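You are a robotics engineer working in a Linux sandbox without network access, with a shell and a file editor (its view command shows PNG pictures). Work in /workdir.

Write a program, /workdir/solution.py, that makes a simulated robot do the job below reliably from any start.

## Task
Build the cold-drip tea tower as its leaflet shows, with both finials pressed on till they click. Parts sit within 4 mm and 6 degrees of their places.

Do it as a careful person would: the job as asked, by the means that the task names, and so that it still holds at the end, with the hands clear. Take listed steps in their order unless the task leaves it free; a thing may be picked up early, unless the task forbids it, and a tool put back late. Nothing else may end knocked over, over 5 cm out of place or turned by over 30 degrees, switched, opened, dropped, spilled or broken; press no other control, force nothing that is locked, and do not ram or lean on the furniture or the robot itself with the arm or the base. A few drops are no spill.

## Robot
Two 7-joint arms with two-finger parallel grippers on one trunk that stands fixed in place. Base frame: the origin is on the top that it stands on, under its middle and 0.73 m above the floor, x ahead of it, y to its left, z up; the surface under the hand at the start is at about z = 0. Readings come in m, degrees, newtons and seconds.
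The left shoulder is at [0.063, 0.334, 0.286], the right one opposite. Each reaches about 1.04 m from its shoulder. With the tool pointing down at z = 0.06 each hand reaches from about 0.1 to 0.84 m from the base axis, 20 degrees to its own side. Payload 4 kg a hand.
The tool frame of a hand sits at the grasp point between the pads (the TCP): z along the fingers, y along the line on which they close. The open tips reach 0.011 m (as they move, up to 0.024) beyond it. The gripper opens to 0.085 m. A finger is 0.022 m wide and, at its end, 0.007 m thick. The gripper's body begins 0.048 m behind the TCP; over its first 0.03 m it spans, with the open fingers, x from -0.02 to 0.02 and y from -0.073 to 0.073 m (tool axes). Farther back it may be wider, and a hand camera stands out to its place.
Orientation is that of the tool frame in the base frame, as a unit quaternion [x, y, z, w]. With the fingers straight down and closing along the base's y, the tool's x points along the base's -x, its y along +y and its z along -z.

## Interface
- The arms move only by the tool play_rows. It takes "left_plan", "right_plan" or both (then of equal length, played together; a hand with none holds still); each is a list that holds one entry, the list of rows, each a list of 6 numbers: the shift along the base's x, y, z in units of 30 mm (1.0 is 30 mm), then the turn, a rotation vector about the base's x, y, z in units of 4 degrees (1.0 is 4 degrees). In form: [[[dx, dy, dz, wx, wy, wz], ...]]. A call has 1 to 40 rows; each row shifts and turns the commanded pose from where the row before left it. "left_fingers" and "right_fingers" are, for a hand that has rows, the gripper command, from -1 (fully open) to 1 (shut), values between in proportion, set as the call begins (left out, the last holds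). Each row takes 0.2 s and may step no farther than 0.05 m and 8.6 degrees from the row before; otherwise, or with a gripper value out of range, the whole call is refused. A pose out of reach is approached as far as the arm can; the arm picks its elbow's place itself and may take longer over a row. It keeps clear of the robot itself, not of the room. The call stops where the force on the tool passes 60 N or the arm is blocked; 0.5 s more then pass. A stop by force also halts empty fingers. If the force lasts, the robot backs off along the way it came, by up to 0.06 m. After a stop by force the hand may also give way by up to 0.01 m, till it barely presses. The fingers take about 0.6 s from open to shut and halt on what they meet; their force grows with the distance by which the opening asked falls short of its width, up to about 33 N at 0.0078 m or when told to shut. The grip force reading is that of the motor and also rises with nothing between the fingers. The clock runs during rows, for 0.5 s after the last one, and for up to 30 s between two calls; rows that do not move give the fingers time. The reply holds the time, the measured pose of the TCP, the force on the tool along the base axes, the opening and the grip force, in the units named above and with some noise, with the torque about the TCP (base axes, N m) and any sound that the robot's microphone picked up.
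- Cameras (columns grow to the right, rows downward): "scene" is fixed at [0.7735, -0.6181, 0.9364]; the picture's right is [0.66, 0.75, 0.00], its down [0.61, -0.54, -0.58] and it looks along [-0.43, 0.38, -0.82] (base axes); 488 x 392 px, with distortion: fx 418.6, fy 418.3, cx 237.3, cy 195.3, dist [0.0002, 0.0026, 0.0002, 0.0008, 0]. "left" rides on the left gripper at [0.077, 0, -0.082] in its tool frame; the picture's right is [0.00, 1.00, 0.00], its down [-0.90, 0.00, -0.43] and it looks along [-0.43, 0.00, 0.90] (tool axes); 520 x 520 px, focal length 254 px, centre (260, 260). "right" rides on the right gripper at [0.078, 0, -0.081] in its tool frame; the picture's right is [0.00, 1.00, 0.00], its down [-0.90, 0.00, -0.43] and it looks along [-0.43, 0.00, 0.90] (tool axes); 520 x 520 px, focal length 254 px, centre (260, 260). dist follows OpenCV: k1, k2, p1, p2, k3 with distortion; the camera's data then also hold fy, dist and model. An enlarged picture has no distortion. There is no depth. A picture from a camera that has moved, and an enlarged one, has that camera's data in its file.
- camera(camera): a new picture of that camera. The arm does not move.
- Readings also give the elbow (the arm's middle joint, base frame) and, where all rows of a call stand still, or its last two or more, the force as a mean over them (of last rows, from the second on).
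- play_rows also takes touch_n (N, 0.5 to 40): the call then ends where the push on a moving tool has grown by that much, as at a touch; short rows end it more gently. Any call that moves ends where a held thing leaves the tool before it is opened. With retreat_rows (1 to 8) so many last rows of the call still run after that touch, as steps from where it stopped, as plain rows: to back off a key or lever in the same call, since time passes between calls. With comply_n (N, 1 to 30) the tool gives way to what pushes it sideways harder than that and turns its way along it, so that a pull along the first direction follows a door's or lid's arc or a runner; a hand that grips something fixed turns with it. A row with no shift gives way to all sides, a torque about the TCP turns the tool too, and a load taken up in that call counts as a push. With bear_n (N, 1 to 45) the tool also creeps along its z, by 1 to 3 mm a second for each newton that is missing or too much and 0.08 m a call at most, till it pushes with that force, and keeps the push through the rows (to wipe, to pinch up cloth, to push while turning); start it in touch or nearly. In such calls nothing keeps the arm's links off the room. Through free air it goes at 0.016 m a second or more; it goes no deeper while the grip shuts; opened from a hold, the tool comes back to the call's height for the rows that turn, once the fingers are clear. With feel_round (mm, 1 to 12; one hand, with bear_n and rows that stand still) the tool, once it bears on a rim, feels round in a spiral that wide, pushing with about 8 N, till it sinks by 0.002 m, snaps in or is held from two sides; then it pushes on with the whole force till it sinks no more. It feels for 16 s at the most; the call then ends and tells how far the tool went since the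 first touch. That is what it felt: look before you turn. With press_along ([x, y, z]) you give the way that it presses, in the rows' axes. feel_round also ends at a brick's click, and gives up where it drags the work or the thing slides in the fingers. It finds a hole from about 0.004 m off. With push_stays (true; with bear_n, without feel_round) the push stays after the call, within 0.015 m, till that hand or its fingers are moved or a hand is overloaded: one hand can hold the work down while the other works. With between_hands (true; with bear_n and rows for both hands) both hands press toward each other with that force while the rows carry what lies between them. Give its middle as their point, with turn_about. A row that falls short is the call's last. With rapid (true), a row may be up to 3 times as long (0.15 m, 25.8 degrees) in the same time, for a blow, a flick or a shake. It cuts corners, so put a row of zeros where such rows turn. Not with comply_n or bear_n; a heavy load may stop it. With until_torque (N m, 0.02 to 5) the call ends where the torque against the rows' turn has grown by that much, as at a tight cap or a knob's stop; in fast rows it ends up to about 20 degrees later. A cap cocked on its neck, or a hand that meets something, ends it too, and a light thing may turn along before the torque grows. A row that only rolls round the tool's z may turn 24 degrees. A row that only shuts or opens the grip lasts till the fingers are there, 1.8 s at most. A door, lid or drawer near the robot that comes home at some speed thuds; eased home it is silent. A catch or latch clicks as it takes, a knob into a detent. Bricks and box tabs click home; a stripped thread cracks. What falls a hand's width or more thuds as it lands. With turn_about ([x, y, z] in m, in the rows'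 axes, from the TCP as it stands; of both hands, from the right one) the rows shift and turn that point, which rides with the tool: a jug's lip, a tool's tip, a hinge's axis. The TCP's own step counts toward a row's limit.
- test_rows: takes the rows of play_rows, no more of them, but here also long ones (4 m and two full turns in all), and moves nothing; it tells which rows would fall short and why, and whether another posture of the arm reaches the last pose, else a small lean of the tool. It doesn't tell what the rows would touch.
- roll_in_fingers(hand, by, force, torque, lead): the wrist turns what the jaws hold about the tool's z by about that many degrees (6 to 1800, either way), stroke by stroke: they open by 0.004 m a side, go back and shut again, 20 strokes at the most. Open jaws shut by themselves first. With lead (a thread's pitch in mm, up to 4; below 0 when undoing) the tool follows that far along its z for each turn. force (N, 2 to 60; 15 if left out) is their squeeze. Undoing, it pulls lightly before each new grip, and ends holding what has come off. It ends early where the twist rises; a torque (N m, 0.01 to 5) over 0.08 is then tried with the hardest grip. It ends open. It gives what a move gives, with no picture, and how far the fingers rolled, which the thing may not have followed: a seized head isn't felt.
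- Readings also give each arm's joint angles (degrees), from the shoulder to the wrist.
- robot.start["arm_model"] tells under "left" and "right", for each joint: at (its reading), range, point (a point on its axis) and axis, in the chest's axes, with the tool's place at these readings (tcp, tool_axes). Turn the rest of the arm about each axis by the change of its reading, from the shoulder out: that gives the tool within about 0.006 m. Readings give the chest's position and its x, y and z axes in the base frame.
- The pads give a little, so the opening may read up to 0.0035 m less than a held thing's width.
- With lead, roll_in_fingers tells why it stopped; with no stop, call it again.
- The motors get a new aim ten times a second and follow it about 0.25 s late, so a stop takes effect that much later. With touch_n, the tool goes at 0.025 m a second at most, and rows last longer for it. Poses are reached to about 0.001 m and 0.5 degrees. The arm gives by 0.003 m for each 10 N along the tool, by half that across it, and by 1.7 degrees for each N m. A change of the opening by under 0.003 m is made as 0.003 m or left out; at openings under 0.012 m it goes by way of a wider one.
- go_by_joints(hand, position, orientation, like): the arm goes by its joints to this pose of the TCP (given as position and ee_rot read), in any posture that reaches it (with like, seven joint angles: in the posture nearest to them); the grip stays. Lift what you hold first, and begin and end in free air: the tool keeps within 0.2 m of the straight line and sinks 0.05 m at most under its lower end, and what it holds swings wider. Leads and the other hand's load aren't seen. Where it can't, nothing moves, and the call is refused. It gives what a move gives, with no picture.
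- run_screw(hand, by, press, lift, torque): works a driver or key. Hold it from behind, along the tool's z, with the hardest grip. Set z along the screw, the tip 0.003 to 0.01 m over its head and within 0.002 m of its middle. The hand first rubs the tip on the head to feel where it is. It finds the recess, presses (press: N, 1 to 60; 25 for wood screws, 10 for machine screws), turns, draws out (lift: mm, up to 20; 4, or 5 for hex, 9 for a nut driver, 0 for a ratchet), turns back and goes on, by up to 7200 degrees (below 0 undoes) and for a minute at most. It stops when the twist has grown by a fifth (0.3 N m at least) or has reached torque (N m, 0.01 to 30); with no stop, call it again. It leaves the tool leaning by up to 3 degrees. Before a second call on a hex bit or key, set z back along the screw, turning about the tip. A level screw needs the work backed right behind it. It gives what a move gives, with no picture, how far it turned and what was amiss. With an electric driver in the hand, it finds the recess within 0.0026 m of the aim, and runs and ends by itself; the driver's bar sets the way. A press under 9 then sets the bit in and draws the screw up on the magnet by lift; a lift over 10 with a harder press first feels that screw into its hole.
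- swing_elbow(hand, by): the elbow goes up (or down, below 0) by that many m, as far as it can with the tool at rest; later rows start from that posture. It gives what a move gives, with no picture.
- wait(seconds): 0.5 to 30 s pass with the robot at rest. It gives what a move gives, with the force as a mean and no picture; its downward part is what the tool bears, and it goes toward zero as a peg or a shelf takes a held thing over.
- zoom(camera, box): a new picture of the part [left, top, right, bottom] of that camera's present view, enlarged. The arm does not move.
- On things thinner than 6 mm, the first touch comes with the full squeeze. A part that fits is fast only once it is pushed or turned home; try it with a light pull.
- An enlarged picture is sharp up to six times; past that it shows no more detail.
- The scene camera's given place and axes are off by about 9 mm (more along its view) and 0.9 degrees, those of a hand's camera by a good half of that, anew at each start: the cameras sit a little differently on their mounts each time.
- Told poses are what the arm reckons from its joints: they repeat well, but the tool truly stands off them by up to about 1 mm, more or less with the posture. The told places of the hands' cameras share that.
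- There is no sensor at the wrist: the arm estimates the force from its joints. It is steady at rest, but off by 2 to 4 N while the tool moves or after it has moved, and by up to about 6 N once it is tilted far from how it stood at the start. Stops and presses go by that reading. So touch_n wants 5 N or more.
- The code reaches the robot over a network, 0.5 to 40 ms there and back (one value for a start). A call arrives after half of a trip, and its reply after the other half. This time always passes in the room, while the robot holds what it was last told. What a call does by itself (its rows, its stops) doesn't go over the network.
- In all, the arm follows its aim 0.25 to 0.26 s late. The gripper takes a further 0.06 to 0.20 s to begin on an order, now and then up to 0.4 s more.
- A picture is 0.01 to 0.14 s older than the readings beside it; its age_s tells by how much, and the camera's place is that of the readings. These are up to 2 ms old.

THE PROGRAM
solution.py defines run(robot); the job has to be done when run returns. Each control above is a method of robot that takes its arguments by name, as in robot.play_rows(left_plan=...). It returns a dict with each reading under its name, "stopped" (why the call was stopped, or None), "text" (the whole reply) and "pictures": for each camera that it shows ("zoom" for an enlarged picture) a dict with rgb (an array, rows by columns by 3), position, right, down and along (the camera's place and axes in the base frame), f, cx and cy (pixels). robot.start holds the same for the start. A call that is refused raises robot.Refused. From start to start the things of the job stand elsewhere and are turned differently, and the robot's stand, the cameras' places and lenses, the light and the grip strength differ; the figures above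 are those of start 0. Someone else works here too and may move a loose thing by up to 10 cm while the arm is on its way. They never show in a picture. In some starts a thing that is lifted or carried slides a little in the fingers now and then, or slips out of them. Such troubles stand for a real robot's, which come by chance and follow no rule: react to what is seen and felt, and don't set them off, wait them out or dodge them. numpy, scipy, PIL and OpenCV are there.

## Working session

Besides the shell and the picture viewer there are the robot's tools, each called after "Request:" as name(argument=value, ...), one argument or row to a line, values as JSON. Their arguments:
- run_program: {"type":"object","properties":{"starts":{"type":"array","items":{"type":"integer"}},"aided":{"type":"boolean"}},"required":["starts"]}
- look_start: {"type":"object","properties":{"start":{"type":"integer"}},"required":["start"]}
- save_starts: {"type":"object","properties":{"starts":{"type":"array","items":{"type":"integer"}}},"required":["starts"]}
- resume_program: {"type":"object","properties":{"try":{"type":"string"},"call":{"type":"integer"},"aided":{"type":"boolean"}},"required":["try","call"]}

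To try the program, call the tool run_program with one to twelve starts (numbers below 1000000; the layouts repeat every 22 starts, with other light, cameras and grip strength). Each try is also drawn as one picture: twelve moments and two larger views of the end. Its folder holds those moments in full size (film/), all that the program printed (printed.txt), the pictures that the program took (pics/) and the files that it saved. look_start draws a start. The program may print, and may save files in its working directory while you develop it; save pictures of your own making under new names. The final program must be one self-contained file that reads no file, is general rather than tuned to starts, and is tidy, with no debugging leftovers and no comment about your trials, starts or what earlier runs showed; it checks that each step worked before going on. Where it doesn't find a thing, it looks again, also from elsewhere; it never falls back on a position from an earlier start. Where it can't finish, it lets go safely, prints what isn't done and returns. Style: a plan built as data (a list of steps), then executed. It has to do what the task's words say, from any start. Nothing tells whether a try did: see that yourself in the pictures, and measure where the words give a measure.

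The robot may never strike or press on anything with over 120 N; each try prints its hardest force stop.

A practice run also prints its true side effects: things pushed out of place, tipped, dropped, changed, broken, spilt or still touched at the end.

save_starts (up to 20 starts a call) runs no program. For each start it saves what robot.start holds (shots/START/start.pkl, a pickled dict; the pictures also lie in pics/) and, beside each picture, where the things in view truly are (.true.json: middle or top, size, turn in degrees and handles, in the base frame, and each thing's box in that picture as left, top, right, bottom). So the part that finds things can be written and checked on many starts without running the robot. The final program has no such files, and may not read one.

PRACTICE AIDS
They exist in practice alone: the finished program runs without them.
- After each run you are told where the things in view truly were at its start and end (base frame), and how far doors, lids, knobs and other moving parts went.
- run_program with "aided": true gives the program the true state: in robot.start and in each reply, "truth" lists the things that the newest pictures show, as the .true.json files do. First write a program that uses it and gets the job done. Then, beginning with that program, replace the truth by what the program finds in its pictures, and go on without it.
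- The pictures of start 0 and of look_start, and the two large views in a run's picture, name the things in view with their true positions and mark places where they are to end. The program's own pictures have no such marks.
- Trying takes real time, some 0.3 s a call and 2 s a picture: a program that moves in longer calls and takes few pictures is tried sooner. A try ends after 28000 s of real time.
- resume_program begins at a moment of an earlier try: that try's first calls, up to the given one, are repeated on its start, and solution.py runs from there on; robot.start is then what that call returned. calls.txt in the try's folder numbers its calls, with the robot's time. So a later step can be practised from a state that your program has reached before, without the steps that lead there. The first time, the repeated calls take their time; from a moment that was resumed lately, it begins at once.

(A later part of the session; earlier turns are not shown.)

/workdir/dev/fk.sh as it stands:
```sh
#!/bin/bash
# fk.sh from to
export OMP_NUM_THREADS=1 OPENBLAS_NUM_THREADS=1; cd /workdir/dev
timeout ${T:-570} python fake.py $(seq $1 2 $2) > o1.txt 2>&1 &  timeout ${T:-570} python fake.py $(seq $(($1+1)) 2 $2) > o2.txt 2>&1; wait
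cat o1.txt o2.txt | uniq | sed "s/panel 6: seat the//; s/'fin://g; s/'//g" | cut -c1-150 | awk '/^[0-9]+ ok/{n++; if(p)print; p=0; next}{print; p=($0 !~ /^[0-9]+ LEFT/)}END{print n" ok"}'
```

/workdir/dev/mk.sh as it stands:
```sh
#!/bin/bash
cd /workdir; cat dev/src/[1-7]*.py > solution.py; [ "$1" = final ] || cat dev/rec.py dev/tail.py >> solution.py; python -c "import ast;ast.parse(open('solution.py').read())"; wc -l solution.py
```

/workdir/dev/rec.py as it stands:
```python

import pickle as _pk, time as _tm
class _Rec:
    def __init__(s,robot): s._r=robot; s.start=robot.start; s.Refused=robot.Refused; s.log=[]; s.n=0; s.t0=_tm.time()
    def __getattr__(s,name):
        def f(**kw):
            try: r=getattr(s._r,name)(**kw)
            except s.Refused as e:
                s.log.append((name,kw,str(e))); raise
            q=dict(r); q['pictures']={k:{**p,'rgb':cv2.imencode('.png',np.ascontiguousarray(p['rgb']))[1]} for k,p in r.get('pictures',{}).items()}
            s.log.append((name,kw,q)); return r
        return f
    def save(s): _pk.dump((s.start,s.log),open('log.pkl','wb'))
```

```bash
cd /workdir; cat dev/src/70_job*
```

```text
# ---------------------------------------------------------------- doing the job

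TOUCH = 8                     # newtons that count as a touch
ATTEMPTS = 10                 # how often a step may be begun
# Where each hand looks to take in the table: along and across its front edge.
LOOKOUTS = {"left": ((560, -130), (300, -130), (60, -200), (90, -480)),
            "right": ((130, -480), (320, -480), (330, -200), (620, -250), (560, -500))}
# From where a hand looks at one spot: turn, tilt and distance.
ROUND_VIEWS = ((-100, 0, 250), (-40, -25, 270), (0, 0, 370), (40, 25, 270), (100, 0, 250))
# Where a part is offered to its seat, one after the other: along and across the hand's heading.
OFFERS = ((0, 0), (0, 0), (2, 0), (-2, 0), (0, 1.5), (0, -1.5))


class Builder:
    """The skills that the plan's steps call for."""

    def __init__(self, robot):
        self.rig = Rig(robot)
        self.bench = Bench(self.rig.arms)
        self.pressed = []

    # -------- moving

    def check_hold(self, arm):
        if arm.held and arm.opening < arm.held.kind.width - 6:
            thing, arm.held = arm.held, None
            raise Missing(thing)

    def arrive(self, arm, goal, reply):
        """Check that a move has ended at its goal, with the part still in the fingers."""
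        if reply["stopped"]:
            self.rig.call("wait", seconds=1)
        self.check_hold(arm)
        if np.linalg.norm(arm.pose[:3] - goal[:3]) > 5:
            raise Setback(f"the {arm.name} hand was held up: {reply['stopped'] or 'out of reach'}")

    def go(self, arm, goal, opening=None, clear_of=0):
        """Travel to a pose, in stages if need be, clear of all that is known and of a height over the table."""
        blocks = self.bench.obstacles(arm, parked=False) + [carpet(clear_of)]
        self.raise_elbow(arm, blocks, 30)
        for _ in range(4):
            poses = route(arm, goal, max(arm.opening, opening or 0), blocks)
            if poses is None:
                break
            self.arrive(arm, poses[-1], self.rig.play(arm, poses, opening))
            there = np.allclose(tool_frame(poses[-1]), tool_frame(goal), atol=0.01)
            self.raise_elbow(arm, blocks, 30 if there else 5)
            if there:
                return
        arm.barred.append(goal)
        raise NoPath(f"no clear path for the {arm.name} hand")

    def raise_elbow(self, arm, blocks, drift):
        """Put an elbow that has drifted aside by this much up again, if the hand has room to stray meanwhile."""
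        if abs(arm.joints[2]) > drift:
            poses, elbows = arm.unfolding()
            stray = np.linalg.norm(poses[:, :3] - poses[0, :3], axis=1).max()
            if arm.clearance(poses, arm.opening, blocks, elbows, True).min() > min(20 + stray, 50):
                goal = arm.pose
                self.arrive(arm, goal, self.rig.unfold(arm, goal))

    def slide(self, arm, goal, **options):
        self.arrive(arm, goal, self.rig.line(arm, goal, **options))

    def rise(self, arm, height):
        self.slide(arm, raised(pose_of(arm.aim), height), stride=10)

    def lower(self, arm, goal, force=TOUCH):
        """Go down towards a pose till the hand, or what it holds, bears on something."""
        self.rig.line(arm, goal, stride=3, touch_n=force)
        self.check_hold(arm)

    def park(self, arm, clear_of=0):
        pose = self.bench.park_pose(arm)
        if np.linalg.norm(arm.pose[:3] - pose[:3]) > 10:
            self.go(arm, pose, clear_of=clear_of)

    def use(self, arm, clear_of=0):
        """Leave the table to one arm."""
        self.park(self.bench.other(arm), clear_of)

    def overlook(self, arm, pose, heights, opening=None):
        """Go to the first of these heights over a pose at which the hand has room."""
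        poses = np.array([raised(pose, height) for height in heights])
        costs = awkwardness(arm, poses, opening or arm.opening, 0, self.bench.obstacles(arm))
        self.go(arm, poses[np.argmax(costs < 5) if costs.min() < 5 else -1], opening)

    # -------- finding

    def visit(self, arm, looks, clear_of):
        """Go to these looks (point, turn, tilt, distance), as far as the arm can, and take a picture at each."""
        self.use(arm, clear_of)
        for look in looks:
            with contextlib.suppress(NoPath):
                self.go(arm, vantage(self.bench, arm, *look, clear_of), None if arm.held else FULL_OPENING, clear_of)
                yield self.rig.picture(arm)

    def scan_table(self, turn, clear_of):
        return [view for arm in self.rig.arms for view in self.visit(
            arm, [(placed(self.bench.edge, [*spot, 0]), turn, 0, 450) for spot in LOOKOUTS[arm.name]], clear_of)]

    def get_ready(self):
        """Raise the arms, find the table, the leaflet and the base, gauge the cameras and find the parts."""
        bench, rig = self.bench, self.rig
        for arm in rig.arms:
            if arm.pose[2] < 340:
                self.slide(arm, raised(arm.pose, 340 - arm.pose[2]))
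        for arm in rig.arms:
            rig.unfold(arm, bench.park_pose(arm))
        left, right = rig.arms
        self.go(left, left.from_polar([400, -20, 420, 0, 0]))
        views = [rig.picture(left), rig.picture(right)]
        bench.edge = Survey(views, bench.fixtures()).table_edge()
        for turn in (0, 50, -50):
            views += self.scan_table(turn, 280)
            survey = Survey(views, bench.fixtures())
            bench.edge = survey.table_edge()
            found = [survey.candidates(kind, kind.stances[0], bench.on_table(GRID), 1) for kind in (LEAFLET, BASE)]
            if all(best and best[0][0] > 0.25 for best in found):
                bench.leaflet, bench.base = (best[0][1] for best in found)
                break
        else:
            raise Setback("the base and the leaflet were not found")
        for arm in reversed(rig.arms):
            views += self.gauge_camera(arm)
        for reach in (60, 10):
            fit(views, [bench.leaflet], sliding(reach, 3), MAST)
        self.take_stock(views, slice(1))
        self.search(left)
        bench.holders += [Thing(REST, frame_at(shelf.foot * [1, 1, 0], shelf.heading))
                          for shelf in bench.loose if shelf.kind is SHELF]

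    def gauge_camera(self, arm):
        """Look at the base from all round to learn how the camera sits; the wide views taken for it."""
        base = self.bench.base
        for _ in range(3):
            wide, close, arm.mount = [], [], np.eye(4)
            for view in self.visit(arm, [(base.foot, *wish) for wish in ROUND_VIEWS], LOOSE_HEIGHT):
                wide.append(view)
                close.append(self.rig.picture(arm, base.points, 25))
            if len(wide) > 2:
                match_readings(arm, wide)
                if calibrate(arm, wide + close, base, self.bench.fixtures()) > 0.55:
                    return wide
            self.find_tower(arm)
        raise Setback(f"the {arm.name} camera could not be gauged")

    def find_tower(self, arm):
        """Find the base anew near its last place, and with it all that stands on it."""
        bench, base = self.bench, self.bench.base
        top = max(LOOSE_HEIGHT, *(thing.points[:, 2].max() for thing in bench.tower()))
        views = list(self.visit(arm, [(base.foot, turn, 0, top + 260) for turn in (-70, 0, 70)], top))
        near = np.linalg.norm(GRID - base.foot, axis=2) < 160
        for _, found in Survey(views, bench.fixtures()).candidates(BASE, BASE.stances[0], near, 2):
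            turn = wrap(2 * (found.heading - base.heading)) / 2
            change = frame_at(found.foot, base.heading + turn) @ np.linalg.inv(base.frame)
            if self.fit_tower(views, change, sliding(14, 6)):
                return

    def fit_tower(self, views, change, freedoms):
        """Fit the tower, moved by a change, to these views; whether they plainly show it, and it is left there."""
        tower = [Thing(thing.kind, change @ thing.frame) for thing in self.bench.tower()]
        if fit(views, tower, freedoms, self.bench.fixtures()) < BASE.plain:
            return False
        for thing, seen in zip(self.bench.tower(), tower):
            thing.frame = seen.frame
        return True

    def wanted(self):
        """The kinds of the parts that are still needed and have no known place."""
        kinds = [step.kind for step in PLAN if step.action == "seat"] + [RACK]
        for thing in self.bench.things() + [arm.held for arm in self.rig.arms if arm.held]:
            if thing.kind in kinds:
                kinds.remove(thing.kind)
        return kinds

    def take_stock(self, views, stances):
        """Add the wanted parts that these views show."""
        bench = self.bench
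        blocks = bench.fixtures() + [block for thing in bench.tower() for block in thing.blocks()]
        survey = Survey(views, blocks)
        allowed = bench.on_table(GRID) & np.all([block.distance(GRID + UP * 10) > 4 for block in blocks], axis=0)
        for thing in survey.find(self.wanted(), allowed, bench.things(), stances):
            (bench.holders if thing.kind is RACK else bench.loose).append(thing)

    def search(self, arm, near=None):
        """Look for the wanted parts: round the place where one was last seen, then all over the table."""
        views = []
        if near is not None:
            views += self.visit(arm, [(near * [1, 1, 0], turn, 0, 360) for turn in (-70, 0, 70)], LOOSE_HEIGHT)
            self.take_stock(views, slice(None))
        for turn in (50, -50):
            if set(self.wanted()) - {RACK}:
                views += self.scan_table(turn, LOOSE_HEIGHT)
                self.take_stock(views, slice(None))

    def screens(self, thing):
        """The blocks that may hide a thing from a camera."""
        return self.bench.fixtures() + solid_blocks(other for other in self.bench.things() if other is not thing)

    def sight(self, arm, thing, reach, earlier=()):
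        """Look closely at a loose part and put its place right; the view that was taken."""
        before, view = thing.frame, self.rig.picture(arm, thing.points, reach + 4)
        fitter = fit_any_way if thing.kind is FINIAL and reach >= 8 else fit_loose
        if fitter([*earlier, view], thing, reach, self.screens(thing)) < thing.kind.plain:
            thing.frame = before
            raise Missing(thing)
        return view

    def check_neighbours(self, arm, thing):
        """Make sure that the tall parts round one are still where the hand's way takes them to be."""
        near = [other for other in self.bench.loose if other is not thing and other.kind.height > 40
                and np.linalg.norm(other.foot - thing.foot) < 220]
        view = near and self.rig.picture(arm)
        for other in near:
            blocks = self.screens(other)
            if shown_share(view, other, blocks) > 0.6 and fit([view], [other.copy()], sliding(6), blocks) < 0.45:
                self.sight(arm, other, 9)

    # -------- picking

    def pick(self, arm, thing, grasp):
        """Take a part by this grasp and lift it clear; False if the look from above calls for a new choice."""
        rig, rise, opening = self.rig, lift_height(thing), ready_opening(thing.kind)
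        hold, expected = np.linalg.inv(thing.frame) @ tool_frame(grasp), thing.points
        self.use(arm)
        self.overlook(arm, grasp, np.linspace(max(rise, 160 - grasp[2]), rise, 4), opening)
        self.sight(arm, thing, 9)
        if np.linalg.norm(thing.points - expected, axis=1).max() > 5:
            return False
        self.check_neighbours(arm, thing)
        self.slide(arm, raised(pose_of(thing.frame @ hold), rise), stride=5, touch_n=TOUCH)
        view = self.sight(arm, thing, 4)
        self.slide(arm, raised(pose_of(thing.frame @ hold), rise))
        self.slide(arm, pose_of(thing.frame @ hold), stride=5, touch_n=TOUCH)
        self.sight(arm, thing, 1.5, [view])
        self.slide(arm, pose_of(thing.frame @ hold))
        rig.fingers(arm, 0)
        if not -4.5 < arm.opening - thing.kind.width < 7:
            rig.fingers(arm, opening)
            raise Missing(thing)
        self.bench.loose.remove(thing)
        arm.take(thing)
        self.rise(arm, rise)
        return True

    def let_go(self, arm):
        """Open the fingers and rise clear of the part."""
        thing, arm.held = arm.held, None
        self.rig.fingers(arm, ready_opening(thing.kind))
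        self.rise(arm, lift_height(thing) - 10)

    def put_down(self, arm, pose):
        """Lower the held part at a pose till it rests, and leave it there."""
        thing = arm.held
        self.go(arm, raised(pose, lift_height(Thing(thing.kind, tool_frame(pose) @ arm.grip))))
        self.lower(arm, raised(pose, -4))
        thing.frame = resting(thing)
        self.bench.loose.append(thing)
        self.let_go(arm)

    def shift(self, things, seat):
        """Stand up or move one of these parts, none of which can be brought to the seat as it is."""
        ways = list(filter(None, (best_shift(self.bench, thing, seat) for thing in things)))
        if not ways:
            raise Setback(f"the {things[0].kind.name} cannot be reached")
        _, thing, arm, grasp, pose = min(ways, key=lambda way: way[0])
        if self.pick(arm, thing, grasp):
            self.put_down(arm, pose)

    def fetch(self, step):
        """Get the part of a step into a hand that can seat it."""
        for _ in range(8):
            things, seat = [thing for thing in self.bench.loose if thing.kind is step.kind], self.bench.seat(step)
            if not things:
                raise Setback(f"no {step.kind.name} was found")
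            way = best_way(self.bench, things, seat)
            if way is None:
                self.shift(things, seat)
            elif self.pick(way[2], way[1], way[3]):
                return way[2]
        raise Setback(f"the {step.kind.name} was not picked up")

    # -------- seating

    def sight_tower(self, arm, reach, earlier=()):
        """Look at the tower and put its place right; this view and the earlier ones."""
        points = np.vstack([thing.points for thing in self.bench.tower()])
        views = [*earlier, self.rig.picture(arm, points, reach + 4)]
        freedoms, change = sliding(reach, reach / 3), frame_at(-UP * self.bench.base.foot[2])
        if earlier:
            freedoms, change = freedoms + [[0, 0, 1, 0, 0, 0]], np.eye(4)
        if not self.fit_tower(views, change, freedoms):
            raise Missing(self.bench.base)
        return views

    def line_up(self, arm, step):
        """See the seat from both sides, then hold the part just over it; the pose in which the part will sit."""
        bench, thing = self.bench, arm.held
        poses, costs = placement_costs(bench, arm, thing, arm.grip, bench.seat(step))
        if not np.isfinite(costs.min()):
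            arm.barred.append(pose_of(arm.source))
            self.put_down(arm, pose_of(arm.source))
            raise Setback(f"the {thing.kind.name} cannot be seated as it was held")
        choice, low, views = costs.argmin(), thing.kind.plunge + 25, []
        high = max(max(part.points[:, 2].max() for part in bench.tower()) + 25 - step.z, low + 25)
        aside = level(poses[choice, 3] + 90) * (80 if thing.kind.slab else 35)
        aside *= np.sign(aside @ (arm.pose - poses[choice])[:3])
        for shift, height in ((aside, high), (-aside, low + 15)):
            with contextlib.suppress(NoPath):
                self.overlook(arm, shifted(poses[choice], shift), np.linspace(height, low + 10, 4))
                views = self.sight_tower(arm, 3 if views else 8, views)
        self.go(arm, raised(placements(thing.kind, arm.grip, bench.seat(step))[choice], low))
        views = self.sight_tower(arm, 2 if views else 8, views)
        views.append(self.rig.picture(arm, np.vstack([thing.points, thing.points - UP * (low + 10)]), 4))
        fit_held(views[-1], arm)
        for support in bench.supports(step).values():
            fit(views, [support], sliding(1.5, 0.5 * bool(support.kind.slab)), self.screens(support))
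        return placements(thing.kind, arm.grip, bench.seat(step))[choice]

    def offer(self, arm, step, along, across):
        """Lower the held part onto its seat, so far off the seen place; whether it went all the way down."""
        goal = self.line_up(arm, step)
        goal = shifted(goal, along * level(goal[3]) + across * level(goal[3] + 90))
        lowest = self.bench.seat(step)[2, 3] + min(step.kind.plunge / 2, 4)
        self.slide(arm, raised(goal, step.kind.plunge + 10))
        for force in (TOUCH, 14):
            self.lower(arm, raised(goal, -force * 0.6), force)
            if arm.held.foot[2] > lowest:
                fit_held(self.rig.picture(arm, arm.held.points, 12), arm)
            if arm.held.foot[2] <= lowest:
                return True
        self.rise(arm, lowest + step.kind.plunge + 25 - arm.held.foot[2])
        return False

    def seat(self, step):
        """Bring a part to its seat, lower it by feel, let go and look at it."""
        if step not in self.bench.built:
            arm = next((arm for arm in self.rig.arms if arm.held), None) or self.fetch(step)
            if not any(self.offer(arm, step, *offset) for offset in OFFERS):
                self.put_down(arm, pose_of(arm.source))
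                raise Setback(f"the {step.kind.name} did not go down onto its seat")
            self.bench.built[step] = Thing(step.kind, self.bench.seat(step))
            self.let_go(arm)
        self.inspect(self.busy_arm(), step)

    def inspect(self, arm, step):
        """Make sure that a part sits in its place, with looks from elsewhere if the first one leaves a doubt."""
        bench, thing = self.bench, self.bench.built[step]
        looks = self.visit(arm, [(thing.middle, turn, 0, 220) for turn in (-60, 60)], LOOSE_HEIGHT)
        for view in itertools.chain([None], looks):
            if view:
                self.sight_tower(arm, 6)
            expected, close = thing.frame, self.rig.picture(arm, thing.points, 10)
            quality = fit([close], [thing], sliding(5, bool(thing.kind.slab)), self.screens(thing))
            if quality > thing.kind.plain and np.linalg.norm(thing.foot - expected[:3, 3]) < 3:
                return
            thing.frame = expected
        del bench.built[step]
        raise Missing(thing)

    def press(self, step):
        """Press a finial home with the tips of the shut fingers, till it clicks."""
        bench, rig = self.bench, self.rig
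        seated = next(done for done in bench.built if done.kind is FINIAL and done.x == step.x)
        finial = bench.built[seated]

        def on_top(heading):
            return pose_with([0, 0, finger_tip(0)], finial.foot + UP * FINIAL.height, heading, 0)

        poses = np.array([on_top(heading) for heading in range(0, 360, 15)])
        costs = np.array([awkwardness(arm, poses, 0, 30, bench.obstacles(arm, finial))
                          + 2 * (arm is not self.busy_arm()) for arm in rig.arms])
        which, choice = np.unravel_index(costs.argmin(), costs.shape)
        arm = rig.arms[which]
        self.use(arm)
        self.go(arm, raised(poses[choice], 30), 0)
        self.sight_tower(arm, 4)
        self.inspect(arm, seated)
        pose = on_top(poses[choice, 3])
        self.go(arm, raised(pose, 30), 0)
        for force in (18, 26, 34):
            if rig.snaps == len(self.pressed):
                self.slide(arm, raised(pose, 6))
                rig.line(arm, raised(pose, -force), stride=1.2, touch_n=force)
        self.slide(arm, raised(pose, 30))
        if rig.snaps == len(self.pressed):
            raise Setback("the finial did not click")
        self.pressed.append(step)
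        rig.snaps = len(self.pressed)
        finial.frame = frame_at(UP * (step.z - seated.z)) @ finial.frame

    # -------- the whole

    def busy_arm(self):
        """The arm that is farther from where it waits."""
        return max(self.rig.arms, key=lambda arm: np.linalg.norm(arm.pose[:3] - self.bench.park_pose(arm)[:3]))

    def recover(self, setback):
        """Get the hands into free air and the knowledge of the table right again."""
        bench, arm, near = self.bench, self.busy_arm(), None
        if arm.pose[2] < LOOSE_HEIGHT + 30:
            self.rig.line(arm, raised(arm.pose, 60), stride=5, touch_n=15)
        if isinstance(setback, NoPath):
            self.park(arm)
        elif isinstance(setback, Missing) and setback.thing is bench.base:
            self.find_tower(arm)
        elif isinstance(setback, Missing):
            near = setback.thing.middle
            bench.loose = [thing for thing in bench.loose if thing is not setback.thing]
        if not arm.held:
            self.search(arm, near)

    def carry_out(self, plan):
        """Do the steps in their order, going back to one whose part has come off; those that are not done."""
        done, begun, setback = set(), dict.fromkeys(plan, 0), None
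        while to_do := [step for step in plan if step not in done or step.action == "seat"
                        and step not in self.bench.built]:
            step = to_do[0]
            begun[step] += 1
            if begun[step] > ATTEMPTS:
                break
            try:
                if setback:
                    self.recover(setback)
                getattr(self, step.action)(step)
                done.add(step)
                setback = None
                for arm in self.rig.arms:
                    arm.barred.clear()
            except Setback as trouble:
                print(f"{step}: {trouble}")
                setback = trouble
        return to_do

    def stand_back(self):
        """Put back whatever is still held and take both hands away."""
        for arm in sorted(self.rig.arms, key=lambda arm: arm is not self.busy_arm()):
            for _ in range(2):
                with contextlib.suppress(Setback):
                    if arm.held:
                        self.put_down(arm, pose_of(arm.source))
                    self.park(arm)


def run(robot):
    builder, to_do = Builder(robot), PLAN
    try:
        builder.get_ready()
        to_do = builder.carry_out(PLAN)
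    except Setback as setback:
        print(f"Could not begin: {setback}")
    builder.stand_back()
    print("Not done: " + "; ".join(map(str, to_do)) if to_do else "The tower is built.")
```

```bash
cd /workdir/dev; time ./fk.sh 0 21
```

```text
 finial (second): no clear path for the left hand
3 ok [l38>-47, l38>-47] u14 317s 13s
 finial (second): no clear path for the right hand
5 ok [l43>-41, r14>15, r43>-41] u7 327s 48s
 finial (second): no clear path for the left hand
11 ok [r44>-41, l22>-63] u8 316s 19s
22 ok
real	3m55.538s
user	7m12.914s
sys	0m4.339s
```

```bash
cd /workdir; cat dev/src/50_view* dev/src/55_find*; dev/mk.sh
```

```text
# ---------------------------------------------------------------- pictures

class View:
    """A picture from a hand's camera, with the place of that hand."""

    def __init__(self, picture, arm):
        self.arm, self.reading = arm, arm.frame
        self.fingers = finger_blocks(arm.frame, arm.opening)
        self.load = arm.held.blocks() if arm.held else []
        self.rgb = np.asarray(picture["rgb"], np.uint8)
        self.focal, self.centre = picture["f"], np.array([picture["cx"], picture["cy"]]) - 0.5
        self.told = np.eye(4)
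        self.told[:3, :3] = Rotation.from_matrix(
            np.column_stack([picture["right"], picture["down"], picture["along"]])).as_matrix()
        self.told[:3, 3] = 1000 * np.array(picture["position"])

    @property
    def frame(self):
        return self.arm.datum @ self.told @ self.arm.mount

    @property
    def tool(self):
        return self.arm.datum @ self.told @ np.linalg.inv(self.arm.camera)

    @property
    def eye(self):
        return self.frame[:3, 3]

    def project(self, points):
        local = within(self.frame, points)
        return local[..., :2] / np.maximum(local[..., 2:], 1) * self.focal + self.centre

    def shows(self, pixels, margin=0):
        return ((pixels > margin) & (pixels < np.array(self.rgb.shape[1::-1]) - 1 - margin)).all(-1)

    def colours(self, points):
        """The picture's colours where a table of points shows."""
        pixels = self.project(points).astype(np.float32)
        return cv2.remap(self.rgb.astype(np.float32), pixels, None, cv2.INTER_LINEAR, borderMode=cv2.BORDER_REPLICATE)


# ---------------------------------------------------------------- fitting outlines to edges

PAD_WEIGHT = 20                   # the pads' edges count much, as no error of the arm enters them


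def dotted(lines, spacing):
    """Points along straight lines, and the lines' directions at them."""
    points, directions = [], []
    for a, b in lines:
        count = round(np.linalg.norm(b - a) / spacing)
        points += [a + (b - a) * (i + 0.5) / count for i in range(count)]
        directions += [unit(b - a)] * count
    return points, directions


def outline(kind, eye):
    """Points on the edges of a part as seen from the eye, and the edges' directions, in its own frame."""
    lines, spacing = [], np.clip(kind.radius / 6, 1.5, 4)
    if kind.slab:
        length, width, height = kind.slab
        corners = np.array([[length, width, 0], [-length, width, 0], [-length, -width, 0], [length, -width, 0]])
        for a, b in zip(corners, np.roll(corners, 1, 0)):
            lines += [(a, b), (a + UP * height, b + UP * height), (a, a + UP * height)]
    tiers = [(*low, *high, 0) for low, high in itertools.pairwise(kind.profile) if high[1] > low[1]]
    for r0, z0, r1, z1, x in tiers + [(r, kind.slab[2], r, top, x) for r, top, x in kind.pegs]:
        out = eye - [x, 0, z0]
        cosine = (r0 + (r1 - r0) * out[2] / (z1 - z0)) / max(np.hypot(*out[:2]), 1e-6)
        if abs(cosine) < 0.95:
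            for side in level(heading_of(out) + np.degrees(np.arccos(cosine)) * np.array([-1, 1])):
                lines.append((side * r0 + [x, 0, z0], side * r1 + [x, 0, z1]))
    points, directions = dotted(lines, spacing)
    bends = {bend: (before, after) for before, bend, after in zip(*(kind.profile[i:] for i in range(3)))}
    for ring in dict.fromkeys([*kind.rings, *bends]):
        count = max(16, round(2 * np.pi * ring[0] / spacing))
        rim, out, shown = circle(*ring, count=count), circle(1, 0, count=count), np.full(count, True)
        if ring not in kind.rings:      # a bend shows only where the surface turns from the eye
            slopes = np.diff([bends[ring][0], ring, bends[ring][1]], axis=0)
            shown = np.prod([((out * dz - UP * dr) * (eye - rim)).sum(1) for dr, dz in slopes], axis=0) < 0
        points += list(rim[shown])
        directions += list(np.cross(UP, out[shown]))
    return np.array(points), np.array(directions)


def visible_outline(thing, eye, blocks):
    """The points and directions of a thing's outline that neither it nor the blocks hide."""
    points, directions = outline(thing.kind, within(thing.frame, eye))
    points, directions = placed(thing.frame, points), directions @ thing.frame[:3, :3].T
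    hidden = points[:, 2] < -1
    for block in thing.blocks(min) if thing.kind.tint != "glass" else []:
        hidden |= block.hides(eye, points, -0.1)
    for block in blocks:
        hidden |= block.hides(eye, points, 0.6)
    return points[~hidden], directions[~hidden]


@dataclass
class Edges:
    """For points on an outline: the edges that a picture shows across it."""
    points: np.ndarray
    across: np.ndarray        # square to the outline and to the line of sight
    pixel: np.ndarray         # the size of a pixel at the point
    offsets: np.ndarray       # how far across the strongest few edges lie
    strengths: np.ndarray     # from 0 for grain to 1 for a plain edge

    @staticmethod
    def joined(parts):
        return Edges(*(np.concatenate(column) for column in zip(*(vars(part).values() for part in parts))))

    def lever(self, pivot):
        """How far each point moves across for a shift and for a turn about the pivot."""
        return np.hstack([self.across, np.radians(np.cross(self.points - pivot, self.across))])

    def match(self, moved, tolerance):
        """How well each edge meets its point, once the points have moved across by so much."""
        width = np.hypot(tolerance, 0.6 * self.pixel)[:, None]
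        return self.strengths * np.exp(-0.5 * ((self.offsets - moved[..., None]) / width) ** 2)


def find_edges(view, thing, blocks, reach):
    """Look for edges across as much of a thing's outline as shows."""
    hand = view.fingers + view.load * (thing is not view.arm.held)
    return edges_across(view, *visible_outline(thing, view.eye, blocks + hand), reach)


def pad_edges(view, reach):
    """Look for the edges of the open fingers' pads."""
    lines = [placed(view.tool, np.multiply(line, [1, side, 1])) for line in PAD_LINES for side in (-1, 1)]
    if edges := edges_across(view, *map(np.array, dotted(lines, 1.5)), reach):
        edges.strengths *= PAD_WEIGHT
    return edges


def edges_across(view, points, directions, reach, few=4):
    """The edges across an outline, up to a distance; None if too little of it is in the picture."""
    shown = view.shows(view.project(points), 3)
    if shown.sum() < 8:
        return None
    points, directions = points[shown], directions[shown]
    across = unit(np.cross(directions, points - view.eye))
    pixel = within(view.frame, points)[:, 2] / view.focal
    step = 0.6 * np.median(pixel)
    blur = max(1.7, min(reach / 12, 0.8) / step)
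    side = int(reach / step + 2 * blur + 2)
    line = points[:, None] + across[:, None] * (step * np.arange(-side, side + 1))[:, None]
    lines = [line + directions[:, None] * along * max(step, 0.25) for along in (-3, -1.5, 0, 1.5, 3)]
    colours = view.colours(np.vstack(lines)).reshape(len(lines), *line.shape).mean(0)
    slope = np.linalg.norm(gaussian_filter1d(colours, blur, axis=1, order=1, mode="nearest"), axis=2)
    left, middle, right = slope[:, :-2], slope[:, 1:-1], slope[:, 2:]
    places = np.arange(1 - side, side) + (left - right) / np.minimum(2 * (left + right - 2 * middle), -1e-9)
    grain = (0.4 + 0.008 * colours.mean(2)[:, 1:-1]) / blur * 1.5
    rival = maximum_filter1d(middle, 2 * int(3.5 * blur) + 1, axis=1) + 1e-6
    strengths = (middle > left) * (middle >= right) * middle ** 2 / (middle ** 2 + grain ** 2) * np.sqrt(middle / rival)
    best = np.argsort(-strengths, axis=1)[:, :few]
    return Edges(points, across, pixel, np.take_along_axis(np.clip(places, -side, side), best, 1) * step,
                 np.take_along_axis(strengths, best, 1))


def best_guess(edges, lever, tolerance):
    """Of many changes within their spreads, the one that brings the most points onto edges."""
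    count = lever.shape[1]
    guesses = qmc.Halton(count, seed=0).random(min(30 * 5 ** count, 2500)) * 2 - 1
    some = np.linspace(0, len(lever) - 1, min(len(lever), 300)).astype(int)
    fewer = Edges(*(column[some] for column in vars(edges).values()))
    return guesses[fewer.match(guesses @ lever[some].T, tolerance).max(2).sum(1).argmax()]


def settle(edges, lever, change, tolerances):
    """The change, in units of its own spread, that draws the points onto the edges nearest to them."""
    rows = np.arange(len(lever))
    for tolerance in tolerances:
        match = edges.match(lever @ change, tolerance)
        best = match.argmax(1)
        weights = match[rows, best] / (0.5 ** 2 + edges.pixel ** 2)
        change = np.linalg.solve((lever.T * weights) @ lever + np.eye(len(change)),
                                 (lever.T * weights) @ edges.offsets[rows, best])
    return change


def moved(frame, pivot, change):
    """The frame after a shift and a turn about the pivot, both along the base's axes."""
    return frame_at(pivot) @ nudged(np.eye(4), change) @ frame_at(-pivot) @ frame


def fit(views, things, freedoms, blocks):
    """Move things as one till their outlines meet the edges in the views; how well they then do, from 0 to 1.

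    Each row of freedoms is a shift and a turn by which the things may be off.
    """
    freedoms, kind = np.array(freedoms, float), things[0].kind
    shifts, turns = np.linalg.norm(freedoms.reshape(-1, 2, 3), axis=2).T
    size = (shifts + np.radians(turns) * max(kind.radius, kind.height / 2)).max()
    for reach in (size + 1, min(size, 3), 1.5):
        found = [find_edges(view, thing, blocks + solid_blocks(t for t in things if t is not thing), reach)
                 for thing in things for view in views]
        if not any(found):
            return 0.0
        edges, pivot = Edges.joined(filter(None, found)), things[0].middle
        lever = edges.lever(pivot) @ freedoms.T
        tolerance = max(reach / 7, 0.3)
        change = best_guess(edges, lever, tolerance) if reach > size else np.zeros(len(freedoms))
        change = settle(edges, lever, change, np.geomspace(tolerance, max(tolerance / 2, 0.25), 6))
        for thing in things:
            thing.frame = moved(thing.frame, pivot, change @ freedoms)
    return edges.match(lever @ change, 0.4).max(1).sum() / (len(lever) + 5)


def sliding(reach, turn=0):
    """The freedoms of a thing that stays on its level."""
    return [[reach, 0, 0, 0, 0, 0], [0, reach, 0, 0, 0, 0]] + [[0, 0, 0, 0, 0, turn]] * bool(turn)


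def fit_best(views, thing, tries, blocks):
    """Fit a thing from several starts (frame, freedoms, handicap) and keep the best; how well that fits."""
    results = []
    for thing.frame, freedoms, handicap in tries:
        quality = fit(views, [thing], freedoms, blocks)
        results.append((quality - handicap, quality, thing.frame))
    _, quality, thing.frame = max(results, key=lambda result: result[0])
    return quality


def fit_loose(views, thing, reach, blocks, others=()):
    """Fit a part that rests on the table or a holder, from its frame and from these other ones."""
    kind, frames = thing.kind, [thing.frame, *others]
    if reach >= 8 and thing.lying:
        frames.append(moved(thing.frame, thing.middle, np.array([0, 0, 0, 0, 0, 180])))
    upright, lying = sliding(reach, reach * 0.7 * bool(kind.slab)), sliding(reach, min(70 * reach / kind.height, 16))
    return fit_best(views, thing, [(each, upright if abs(each[2, 2]) > 0.9 else lying, 0) for each in frames], blocks)


def fit_any_way(views, thing, reach, blocks):
    """Fit a small part in all its stances and headings, and again round the best place."""
    for spread in (reach, reach / 2):
        ways = [stood(thing.kind, stance, thing.middle, thing.heading + turn)
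                for stance in thing.kind.stances for turn in range(0, 360, 30 if stance[0] % 180 else 360)]
        quality = fit_loose(views, thing, spread, blocks, ways)
    return quality


def fit_held(view, arm):
    """Fit the part in the fingers: it is as it was gripped, unless a slide or a swing explains the view better."""
    thing, across = arm.held, view.tool[:3, 1]
    thing.frame = view.tool @ arm.grip
    pads = placed(view.tool, UP * (finger_tip(thing.kind.width) - 8))
    still, slide = [*0.5 * across, 0, 0, 0], [0, 0, 5, 0, 0, 0]
    swing = [*np.cross(np.radians(8 * across), thing.middle - pads), *8 * across]
    tries = [(thing.frame, [still], 0)]
    for drop in range(-8, min(int(thing.kind.height - thing.kind.grip_low), 34), 8):
        slid = frame_at(-UP * drop) @ thing.frame
        tries += [(slid, [still, slide], 0.03 + 0.002 * abs(drop)), (slid, [still, slide, swing], 0.2)]
    quality = fit_best([view], thing, tries, [])
    arm.grip = np.linalg.inv(view.tool) @ thing.frame
    return quality


def shown_share(view, thing, blocks):
    """The share of a thing's outline that the view shows."""
    points = visible_outline(thing, view.eye, blocks + view.fingers + view.load)[0]
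    return view.shows(view.project(points), 3).sum() / max(len(visible_outline(thing, view.eye, [])[0]), 1)


def match_readings(arm, views):
    """Work out the lever and the fixed shift by which the camera's told place differs from the tool's."""
    rows = np.vstack([np.hstack([view.reading[:3, :3], np.eye(3)]) for view in views] + [0.1 * np.eye(6)[3:]])
    gaps = np.concatenate([(view.told - view.reading)[:3, 3] for view in views] + [np.zeros(3)])
    arm.camera[:3, 3], shift = np.split(np.linalg.lstsq(rows, gaps, rcond=None)[0], 2)
    arm.datum = frame_at(-shift)


def calibrate(arm, views, thing, blocks):
    """Work out how the arm's camera truly sits, from views of the open fingers and of one thing.

    Returns how well the worse of the two then meets the edges, from 0 to 1.
    """
    spread, freedoms = np.diag([16, 16, 20, 0.5, 0.5, 0.5]), np.array(sliding(15, 3))

    def lever(view, edges, loose):
        own = -edges.lever(view.eye) @ np.kron(np.eye(2), view.frame[:3, :3]) @ spread
        return np.hstack([own, edges.lever(thing.middle) @ freedoms.T * loose])

    def gathered(reach, pad_reach):
        found = [(view, pad_edges(view, pad_reach), 0) for view in views if pad_reach]
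        found += [(view, find_edges(view, thing, blocks, reach), 1) for view in views if reach]
        found = [each for each in found if each[1]]
        return Edges.joined(edges for _, edges, _ in found), np.vstack([lever(*each) for each in found])

    def guess_shift(reach):
        edges, levers = gathered(0, reach)
        shift = best_guess(edges, levers[:, :3] * reach / 22, reach / 10) * reach / 22
        arm.mount = nudged(arm.mount, np.append(shift, [0, 0, 0]) @ spread)

    def draw_in(reaches, pad_reach):
        for reach in reaches:
            change = settle(*gathered(reach, pad_reach), np.zeros(9), np.geomspace(reach / 2, reach / 6, 10))
            arm.mount = nudged(arm.mount, change[:6] @ spread)
            thing.frame = moved(thing.frame, thing.middle, change[6:] @ freedoms)

    guess_shift(22)
    fit(views, [thing], freedoms, blocks)
    draw_in((14, 9, 6, 4), 0)
    guess_shift(5)
    draw_in((6, 4, 3, 2), 2)
    pads = gathered(0, 2)[0]
    pad_quality = pads.match(np.zeros(len(pads.points)), 0.4).max(1).mean() / PAD_WEIGHT
    return min(fit(views, [thing], sliding(1), blocks), pad_quality)

# ---------------------------------------------------------------- finding things by their colour

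# Brightness, red against green and green against blue, as logarithms against the table's, and their spreads.
SHADES = [
    ("table", (0, 0, 0), (0.15, 0.03, 0.045)),
    ("table", (-0.3, 0.05, 0.05), (0.2, 0.035, 0.05)),
    ("beech", (0.2, -0.06, -0.06), (0.08, 0.02, 0.03)),
    ("glass", (-0.14, -0.13, -0.13), (0.14, 0.06, 0.055)),
    ("slate", (-0.47, -0.2, -0.32), (0.18, 0.035, 0.04)),
    ("walnut", (-0.48, 0.17, 0.02), (0.24, 0.06, 0.12)),
    ("walnut", (-0.2, 0.04, -0.18), (0.16, 0.06, 0.08)),
    ("brass", (-0.2, 0.06, 0.55), (0.45, 0.15, 0.25)),
    ("leaves", (-0.92, -0.23, -0.13), (0.2, 0.06, 0.08)),
    ("paper", (0.35, -0.19, -0.3), (0.25, 0.04, 0.05)),
    ("paper", (0.1, -0.17, -0.27), (0.3, 0.05, 0.06)),
    ("other", (-0.8, -0.1, -0.15), (0.6, 0.25, 0.25)),
]
TINTS = sorted({tint for tint, _, _ in SHADES})
CELL = 4
GRID = np.mgrid[-240:900:CELL, -760:520:CELL, :1][..., 0].transpose(1, 2, 0).astype(float)


def tint_shares(view, blocks):
    """For each pixel the share, in percent, that each tint has in it; all zero where one of the blocks shows."""
    logs = np.log(cv2.GaussianBlur(view.rgb.astype(np.float32), None, 0.7) + 4)
    shades = np.dstack([logs.mean(2), logs[..., 0] - logs[..., 1], logs[..., 1] - logs[..., 2]])
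    wooden = (np.abs(shades - [5.2, 0.3, 0.4]) < [0.85, 0.2, 0.2]).all(2)
    shares = np.zeros((*wooden.shape, len(TINTS)), np.float32)
    if wooden.any():
        shades -= np.median(shades[wooden], axis=0)
        for tint, mean, spread in SHADES:
            odds = np.exp(-0.5 * (((shades - mean) / spread) ** 2).sum(2)) / np.prod(spread) ** 0.7
            shares[..., TINTS.index(tint)] += odds + 1e-3 * (tint == "other")
        shares /= shares.sum(2, keepdims=True)
    pixels = (np.mgrid[:104, :104].T + 0.5) * len(wooden) / 104
    rays = unit(np.dstack([pixels - view.centre, np.full((104, 104), view.focal)])) @ view.frame[:3, :3].T
    far = view.eye + rays * view.eye[2] / np.maximum(-rays[..., 2:], 0.1)
    hidden = np.any([block.hides(view.eye, far, 3) for block in view.fingers + view.load + blocks], axis=0)
    shares[cv2.resize(hidden.astype(np.uint8), wooden.shape, interpolation=cv2.INTER_NEAREST) > 0] = 0
    return np.round(100 * shares).astype(np.uint8)


def probes(kind, lying):
    """Points in a part, with weights that sum to 1, and points just beside it, with weights that sum to -1."""
    if kind.slab:
        spread = np.array(list(itertools.product(np.linspace(-1, 1, 8), np.linspace(-1, 1, 8))))
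        rim = spread[np.abs(spread).max(1) == 1]
        flat = np.vstack([spread * np.subtract(kind.slab[:2], 5), rim * np.add(kind.slab[:2], 8)])
        weights = np.append(np.full(len(spread), 1 / len(spread)), np.full(len(rim), -1 / len(rim)))
        return np.column_stack([flat, np.full(len(flat), kind.slab[2])]), weights
    heights = np.linspace(2 if lying or kind.tint == "glass" else max(kind.grip_low - 8, 2), kind.height - 2, 8)
    radii = np.interp(heights, *np.transpose(kind.profile)[::-1])
    weights = radii ** 2 / (radii @ radii)
    rings = [*zip(0.6 * radii, heights, weights), *zip(radii + 8, heights, -weights * (1 - 0.3 * lying))]
    rings += [(3, -7, -0.15), (3, kind.height + 7, -0.15)] * lying
    return np.vstack([circle(r, z, count=8) for r, z, _ in rings]), np.repeat([ring[2] / 8 for ring in rings], 8)


class Survey:
    """What several views together show of the room over the table."""

    def __init__(self, views, blocks):
        self.views, self.blocks = views, blocks
        self.shares = [tint_shares(view, blocks) for view in views]
        self.layers = {}

    def layer(self, tint, z):
        """Over GRID, how much the views speak for a tint at a height: from -0.3 to 0.7, and 0 where unseen."""
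        z = 8 * round(z / 8)
        if z not in self.layers:
            total = np.zeros((*GRID.shape[:2], len(TINTS)), np.float32)
            for view, shares in zip(self.views, self.shares):
                pixels = view.project(GRID + UP * z)
                shown = view.shows(pixels)
                columns, rows = np.round(pixels[shown]).astype(int).T
                total[shown] += shares[rows, columns]
            seen = total.sum(2, keepdims=True)
            self.layers[z] = np.round(100 * (total - 0.3 * seen) / (seen + 100)).astype(np.int8)
        return self.layers[z][..., TINTS.index(tint)] * np.float32(0.01)

    def table_edge(self):
        """The frame of the table's front edge, where the wood ends to the robot's left or ahead."""
        wood = (self.layer("table", 0) + self.layer("beech", 0)).ravel()
        seen = wood != 0
        drops = []
        for heading in range(10, 120):
            strips = np.clip(GRID.reshape(-1, 3)[seen] @ level(heading) // CELL, 0, 160).astype(int)
            summed = np.cumsum(np.bincount(strips, wood[seen] + 0.1, 161))
            drops += [(2 * summed[i] - summed[i - 10] - summed[i + 10], heading, i + 1) for i in range(60, 150)]
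        _, heading, strip = max(drops)
        return frame_at(level(heading) * strip * CELL, heading - 90)

    def candidates(self, kind, stance, allowed, few):
        """The few best places (score, thing) for a part that rests so, among the allowed cells of GRID."""
        lying = stance[0] % 180 != 0
        points, weights = probes(kind, lying)
        span = 360 if lying else 180 if kind.slab else 1
        frames = [stood(kind, stance, np.zeros(3), heading)
                  for heading in np.arange(0, span, np.clip(450 / max(kind.radius, kind.height / 2), 3, 15))]
        best, which, found = np.zeros(GRID.shape[:2]), np.zeros(GRID.shape[:2], int), []
        for index, frame in enumerate(frames):
            score = sum(weight * np.roll(self.layer(kind.tint, point[2]), -np.rint(point[:2] / CELL).astype(int), (0, 1))
                        for weight, point in zip(weights.tolist(), placed(frame, points)))
            better = allowed & (score > best)
            best[better], which[better] = score[better], index
        while len(found) < few and best.max() > 0.08:
            cell = np.unravel_index(best.argmax(), best.shape)
            thing = Thing(kind, frame_at(GRID[cell]) @ frames[which[cell]])
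            found.append((best[cell], thing))
            best[np.linalg.norm(GRID - GRID[cell], axis=2) < max(30, 1.5 * min(kind.slab[:2] or [kind.radius]))] = 0
        return found

    def sharpest(self, point, few=7):
        """The few views that show a point the largest."""
        views = [view for view in self.views if view.shows(view.project(point), 10)
                 and not any(block.hides(view.eye, point) for block in view.fingers + self.blocks)]
        return sorted(views, key=lambda view: np.linalg.norm(view.eye - point))[:few]

    def find(self, kinds, allowed, known, stances):
        """As many parts of these kinds as the views plainly show in the allowed cells, apart from the known things."""
        rated, kinds, found = [], list(kinds), []
        for kind in dict.fromkeys(kinds):
            for stance in kind.stances[stances]:
                for score, thing in self.candidates(kind, stance, allowed, kinds.count(kind) + 3):
                    quality = fit_loose(self.sharpest(thing.middle), thing, np.clip(kind.radius / 2, 8, 13), self.blocks)
                    if score > 0.15 and quality > 0.3:
                        rated.append((quality + score / 4, thing))
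        for _, thing in sorted(rated, key=lambda pair: -pair[0]):
            if thing.kind in kinds and not any(overlap(thing, other) for other in known + found):
                kinds.remove(thing.kind)
                found.append(thing)
        return found


def overlap(a, b):
    """Whether two things would have to share their room; a holder may have parts in it."""
    if RACK in (a.kind, b.kind) and {a.kind, b.kind} & {WALNUT, BRASS, NEEDLE} or REST in (a.kind, b.kind):
        return False
    return any(block.distance(np.vstack([one.points, one.middle])).min() < -3
               for one, other in ((a, b), (b, a)) for block in other.blocks())
1915 solution.py
```

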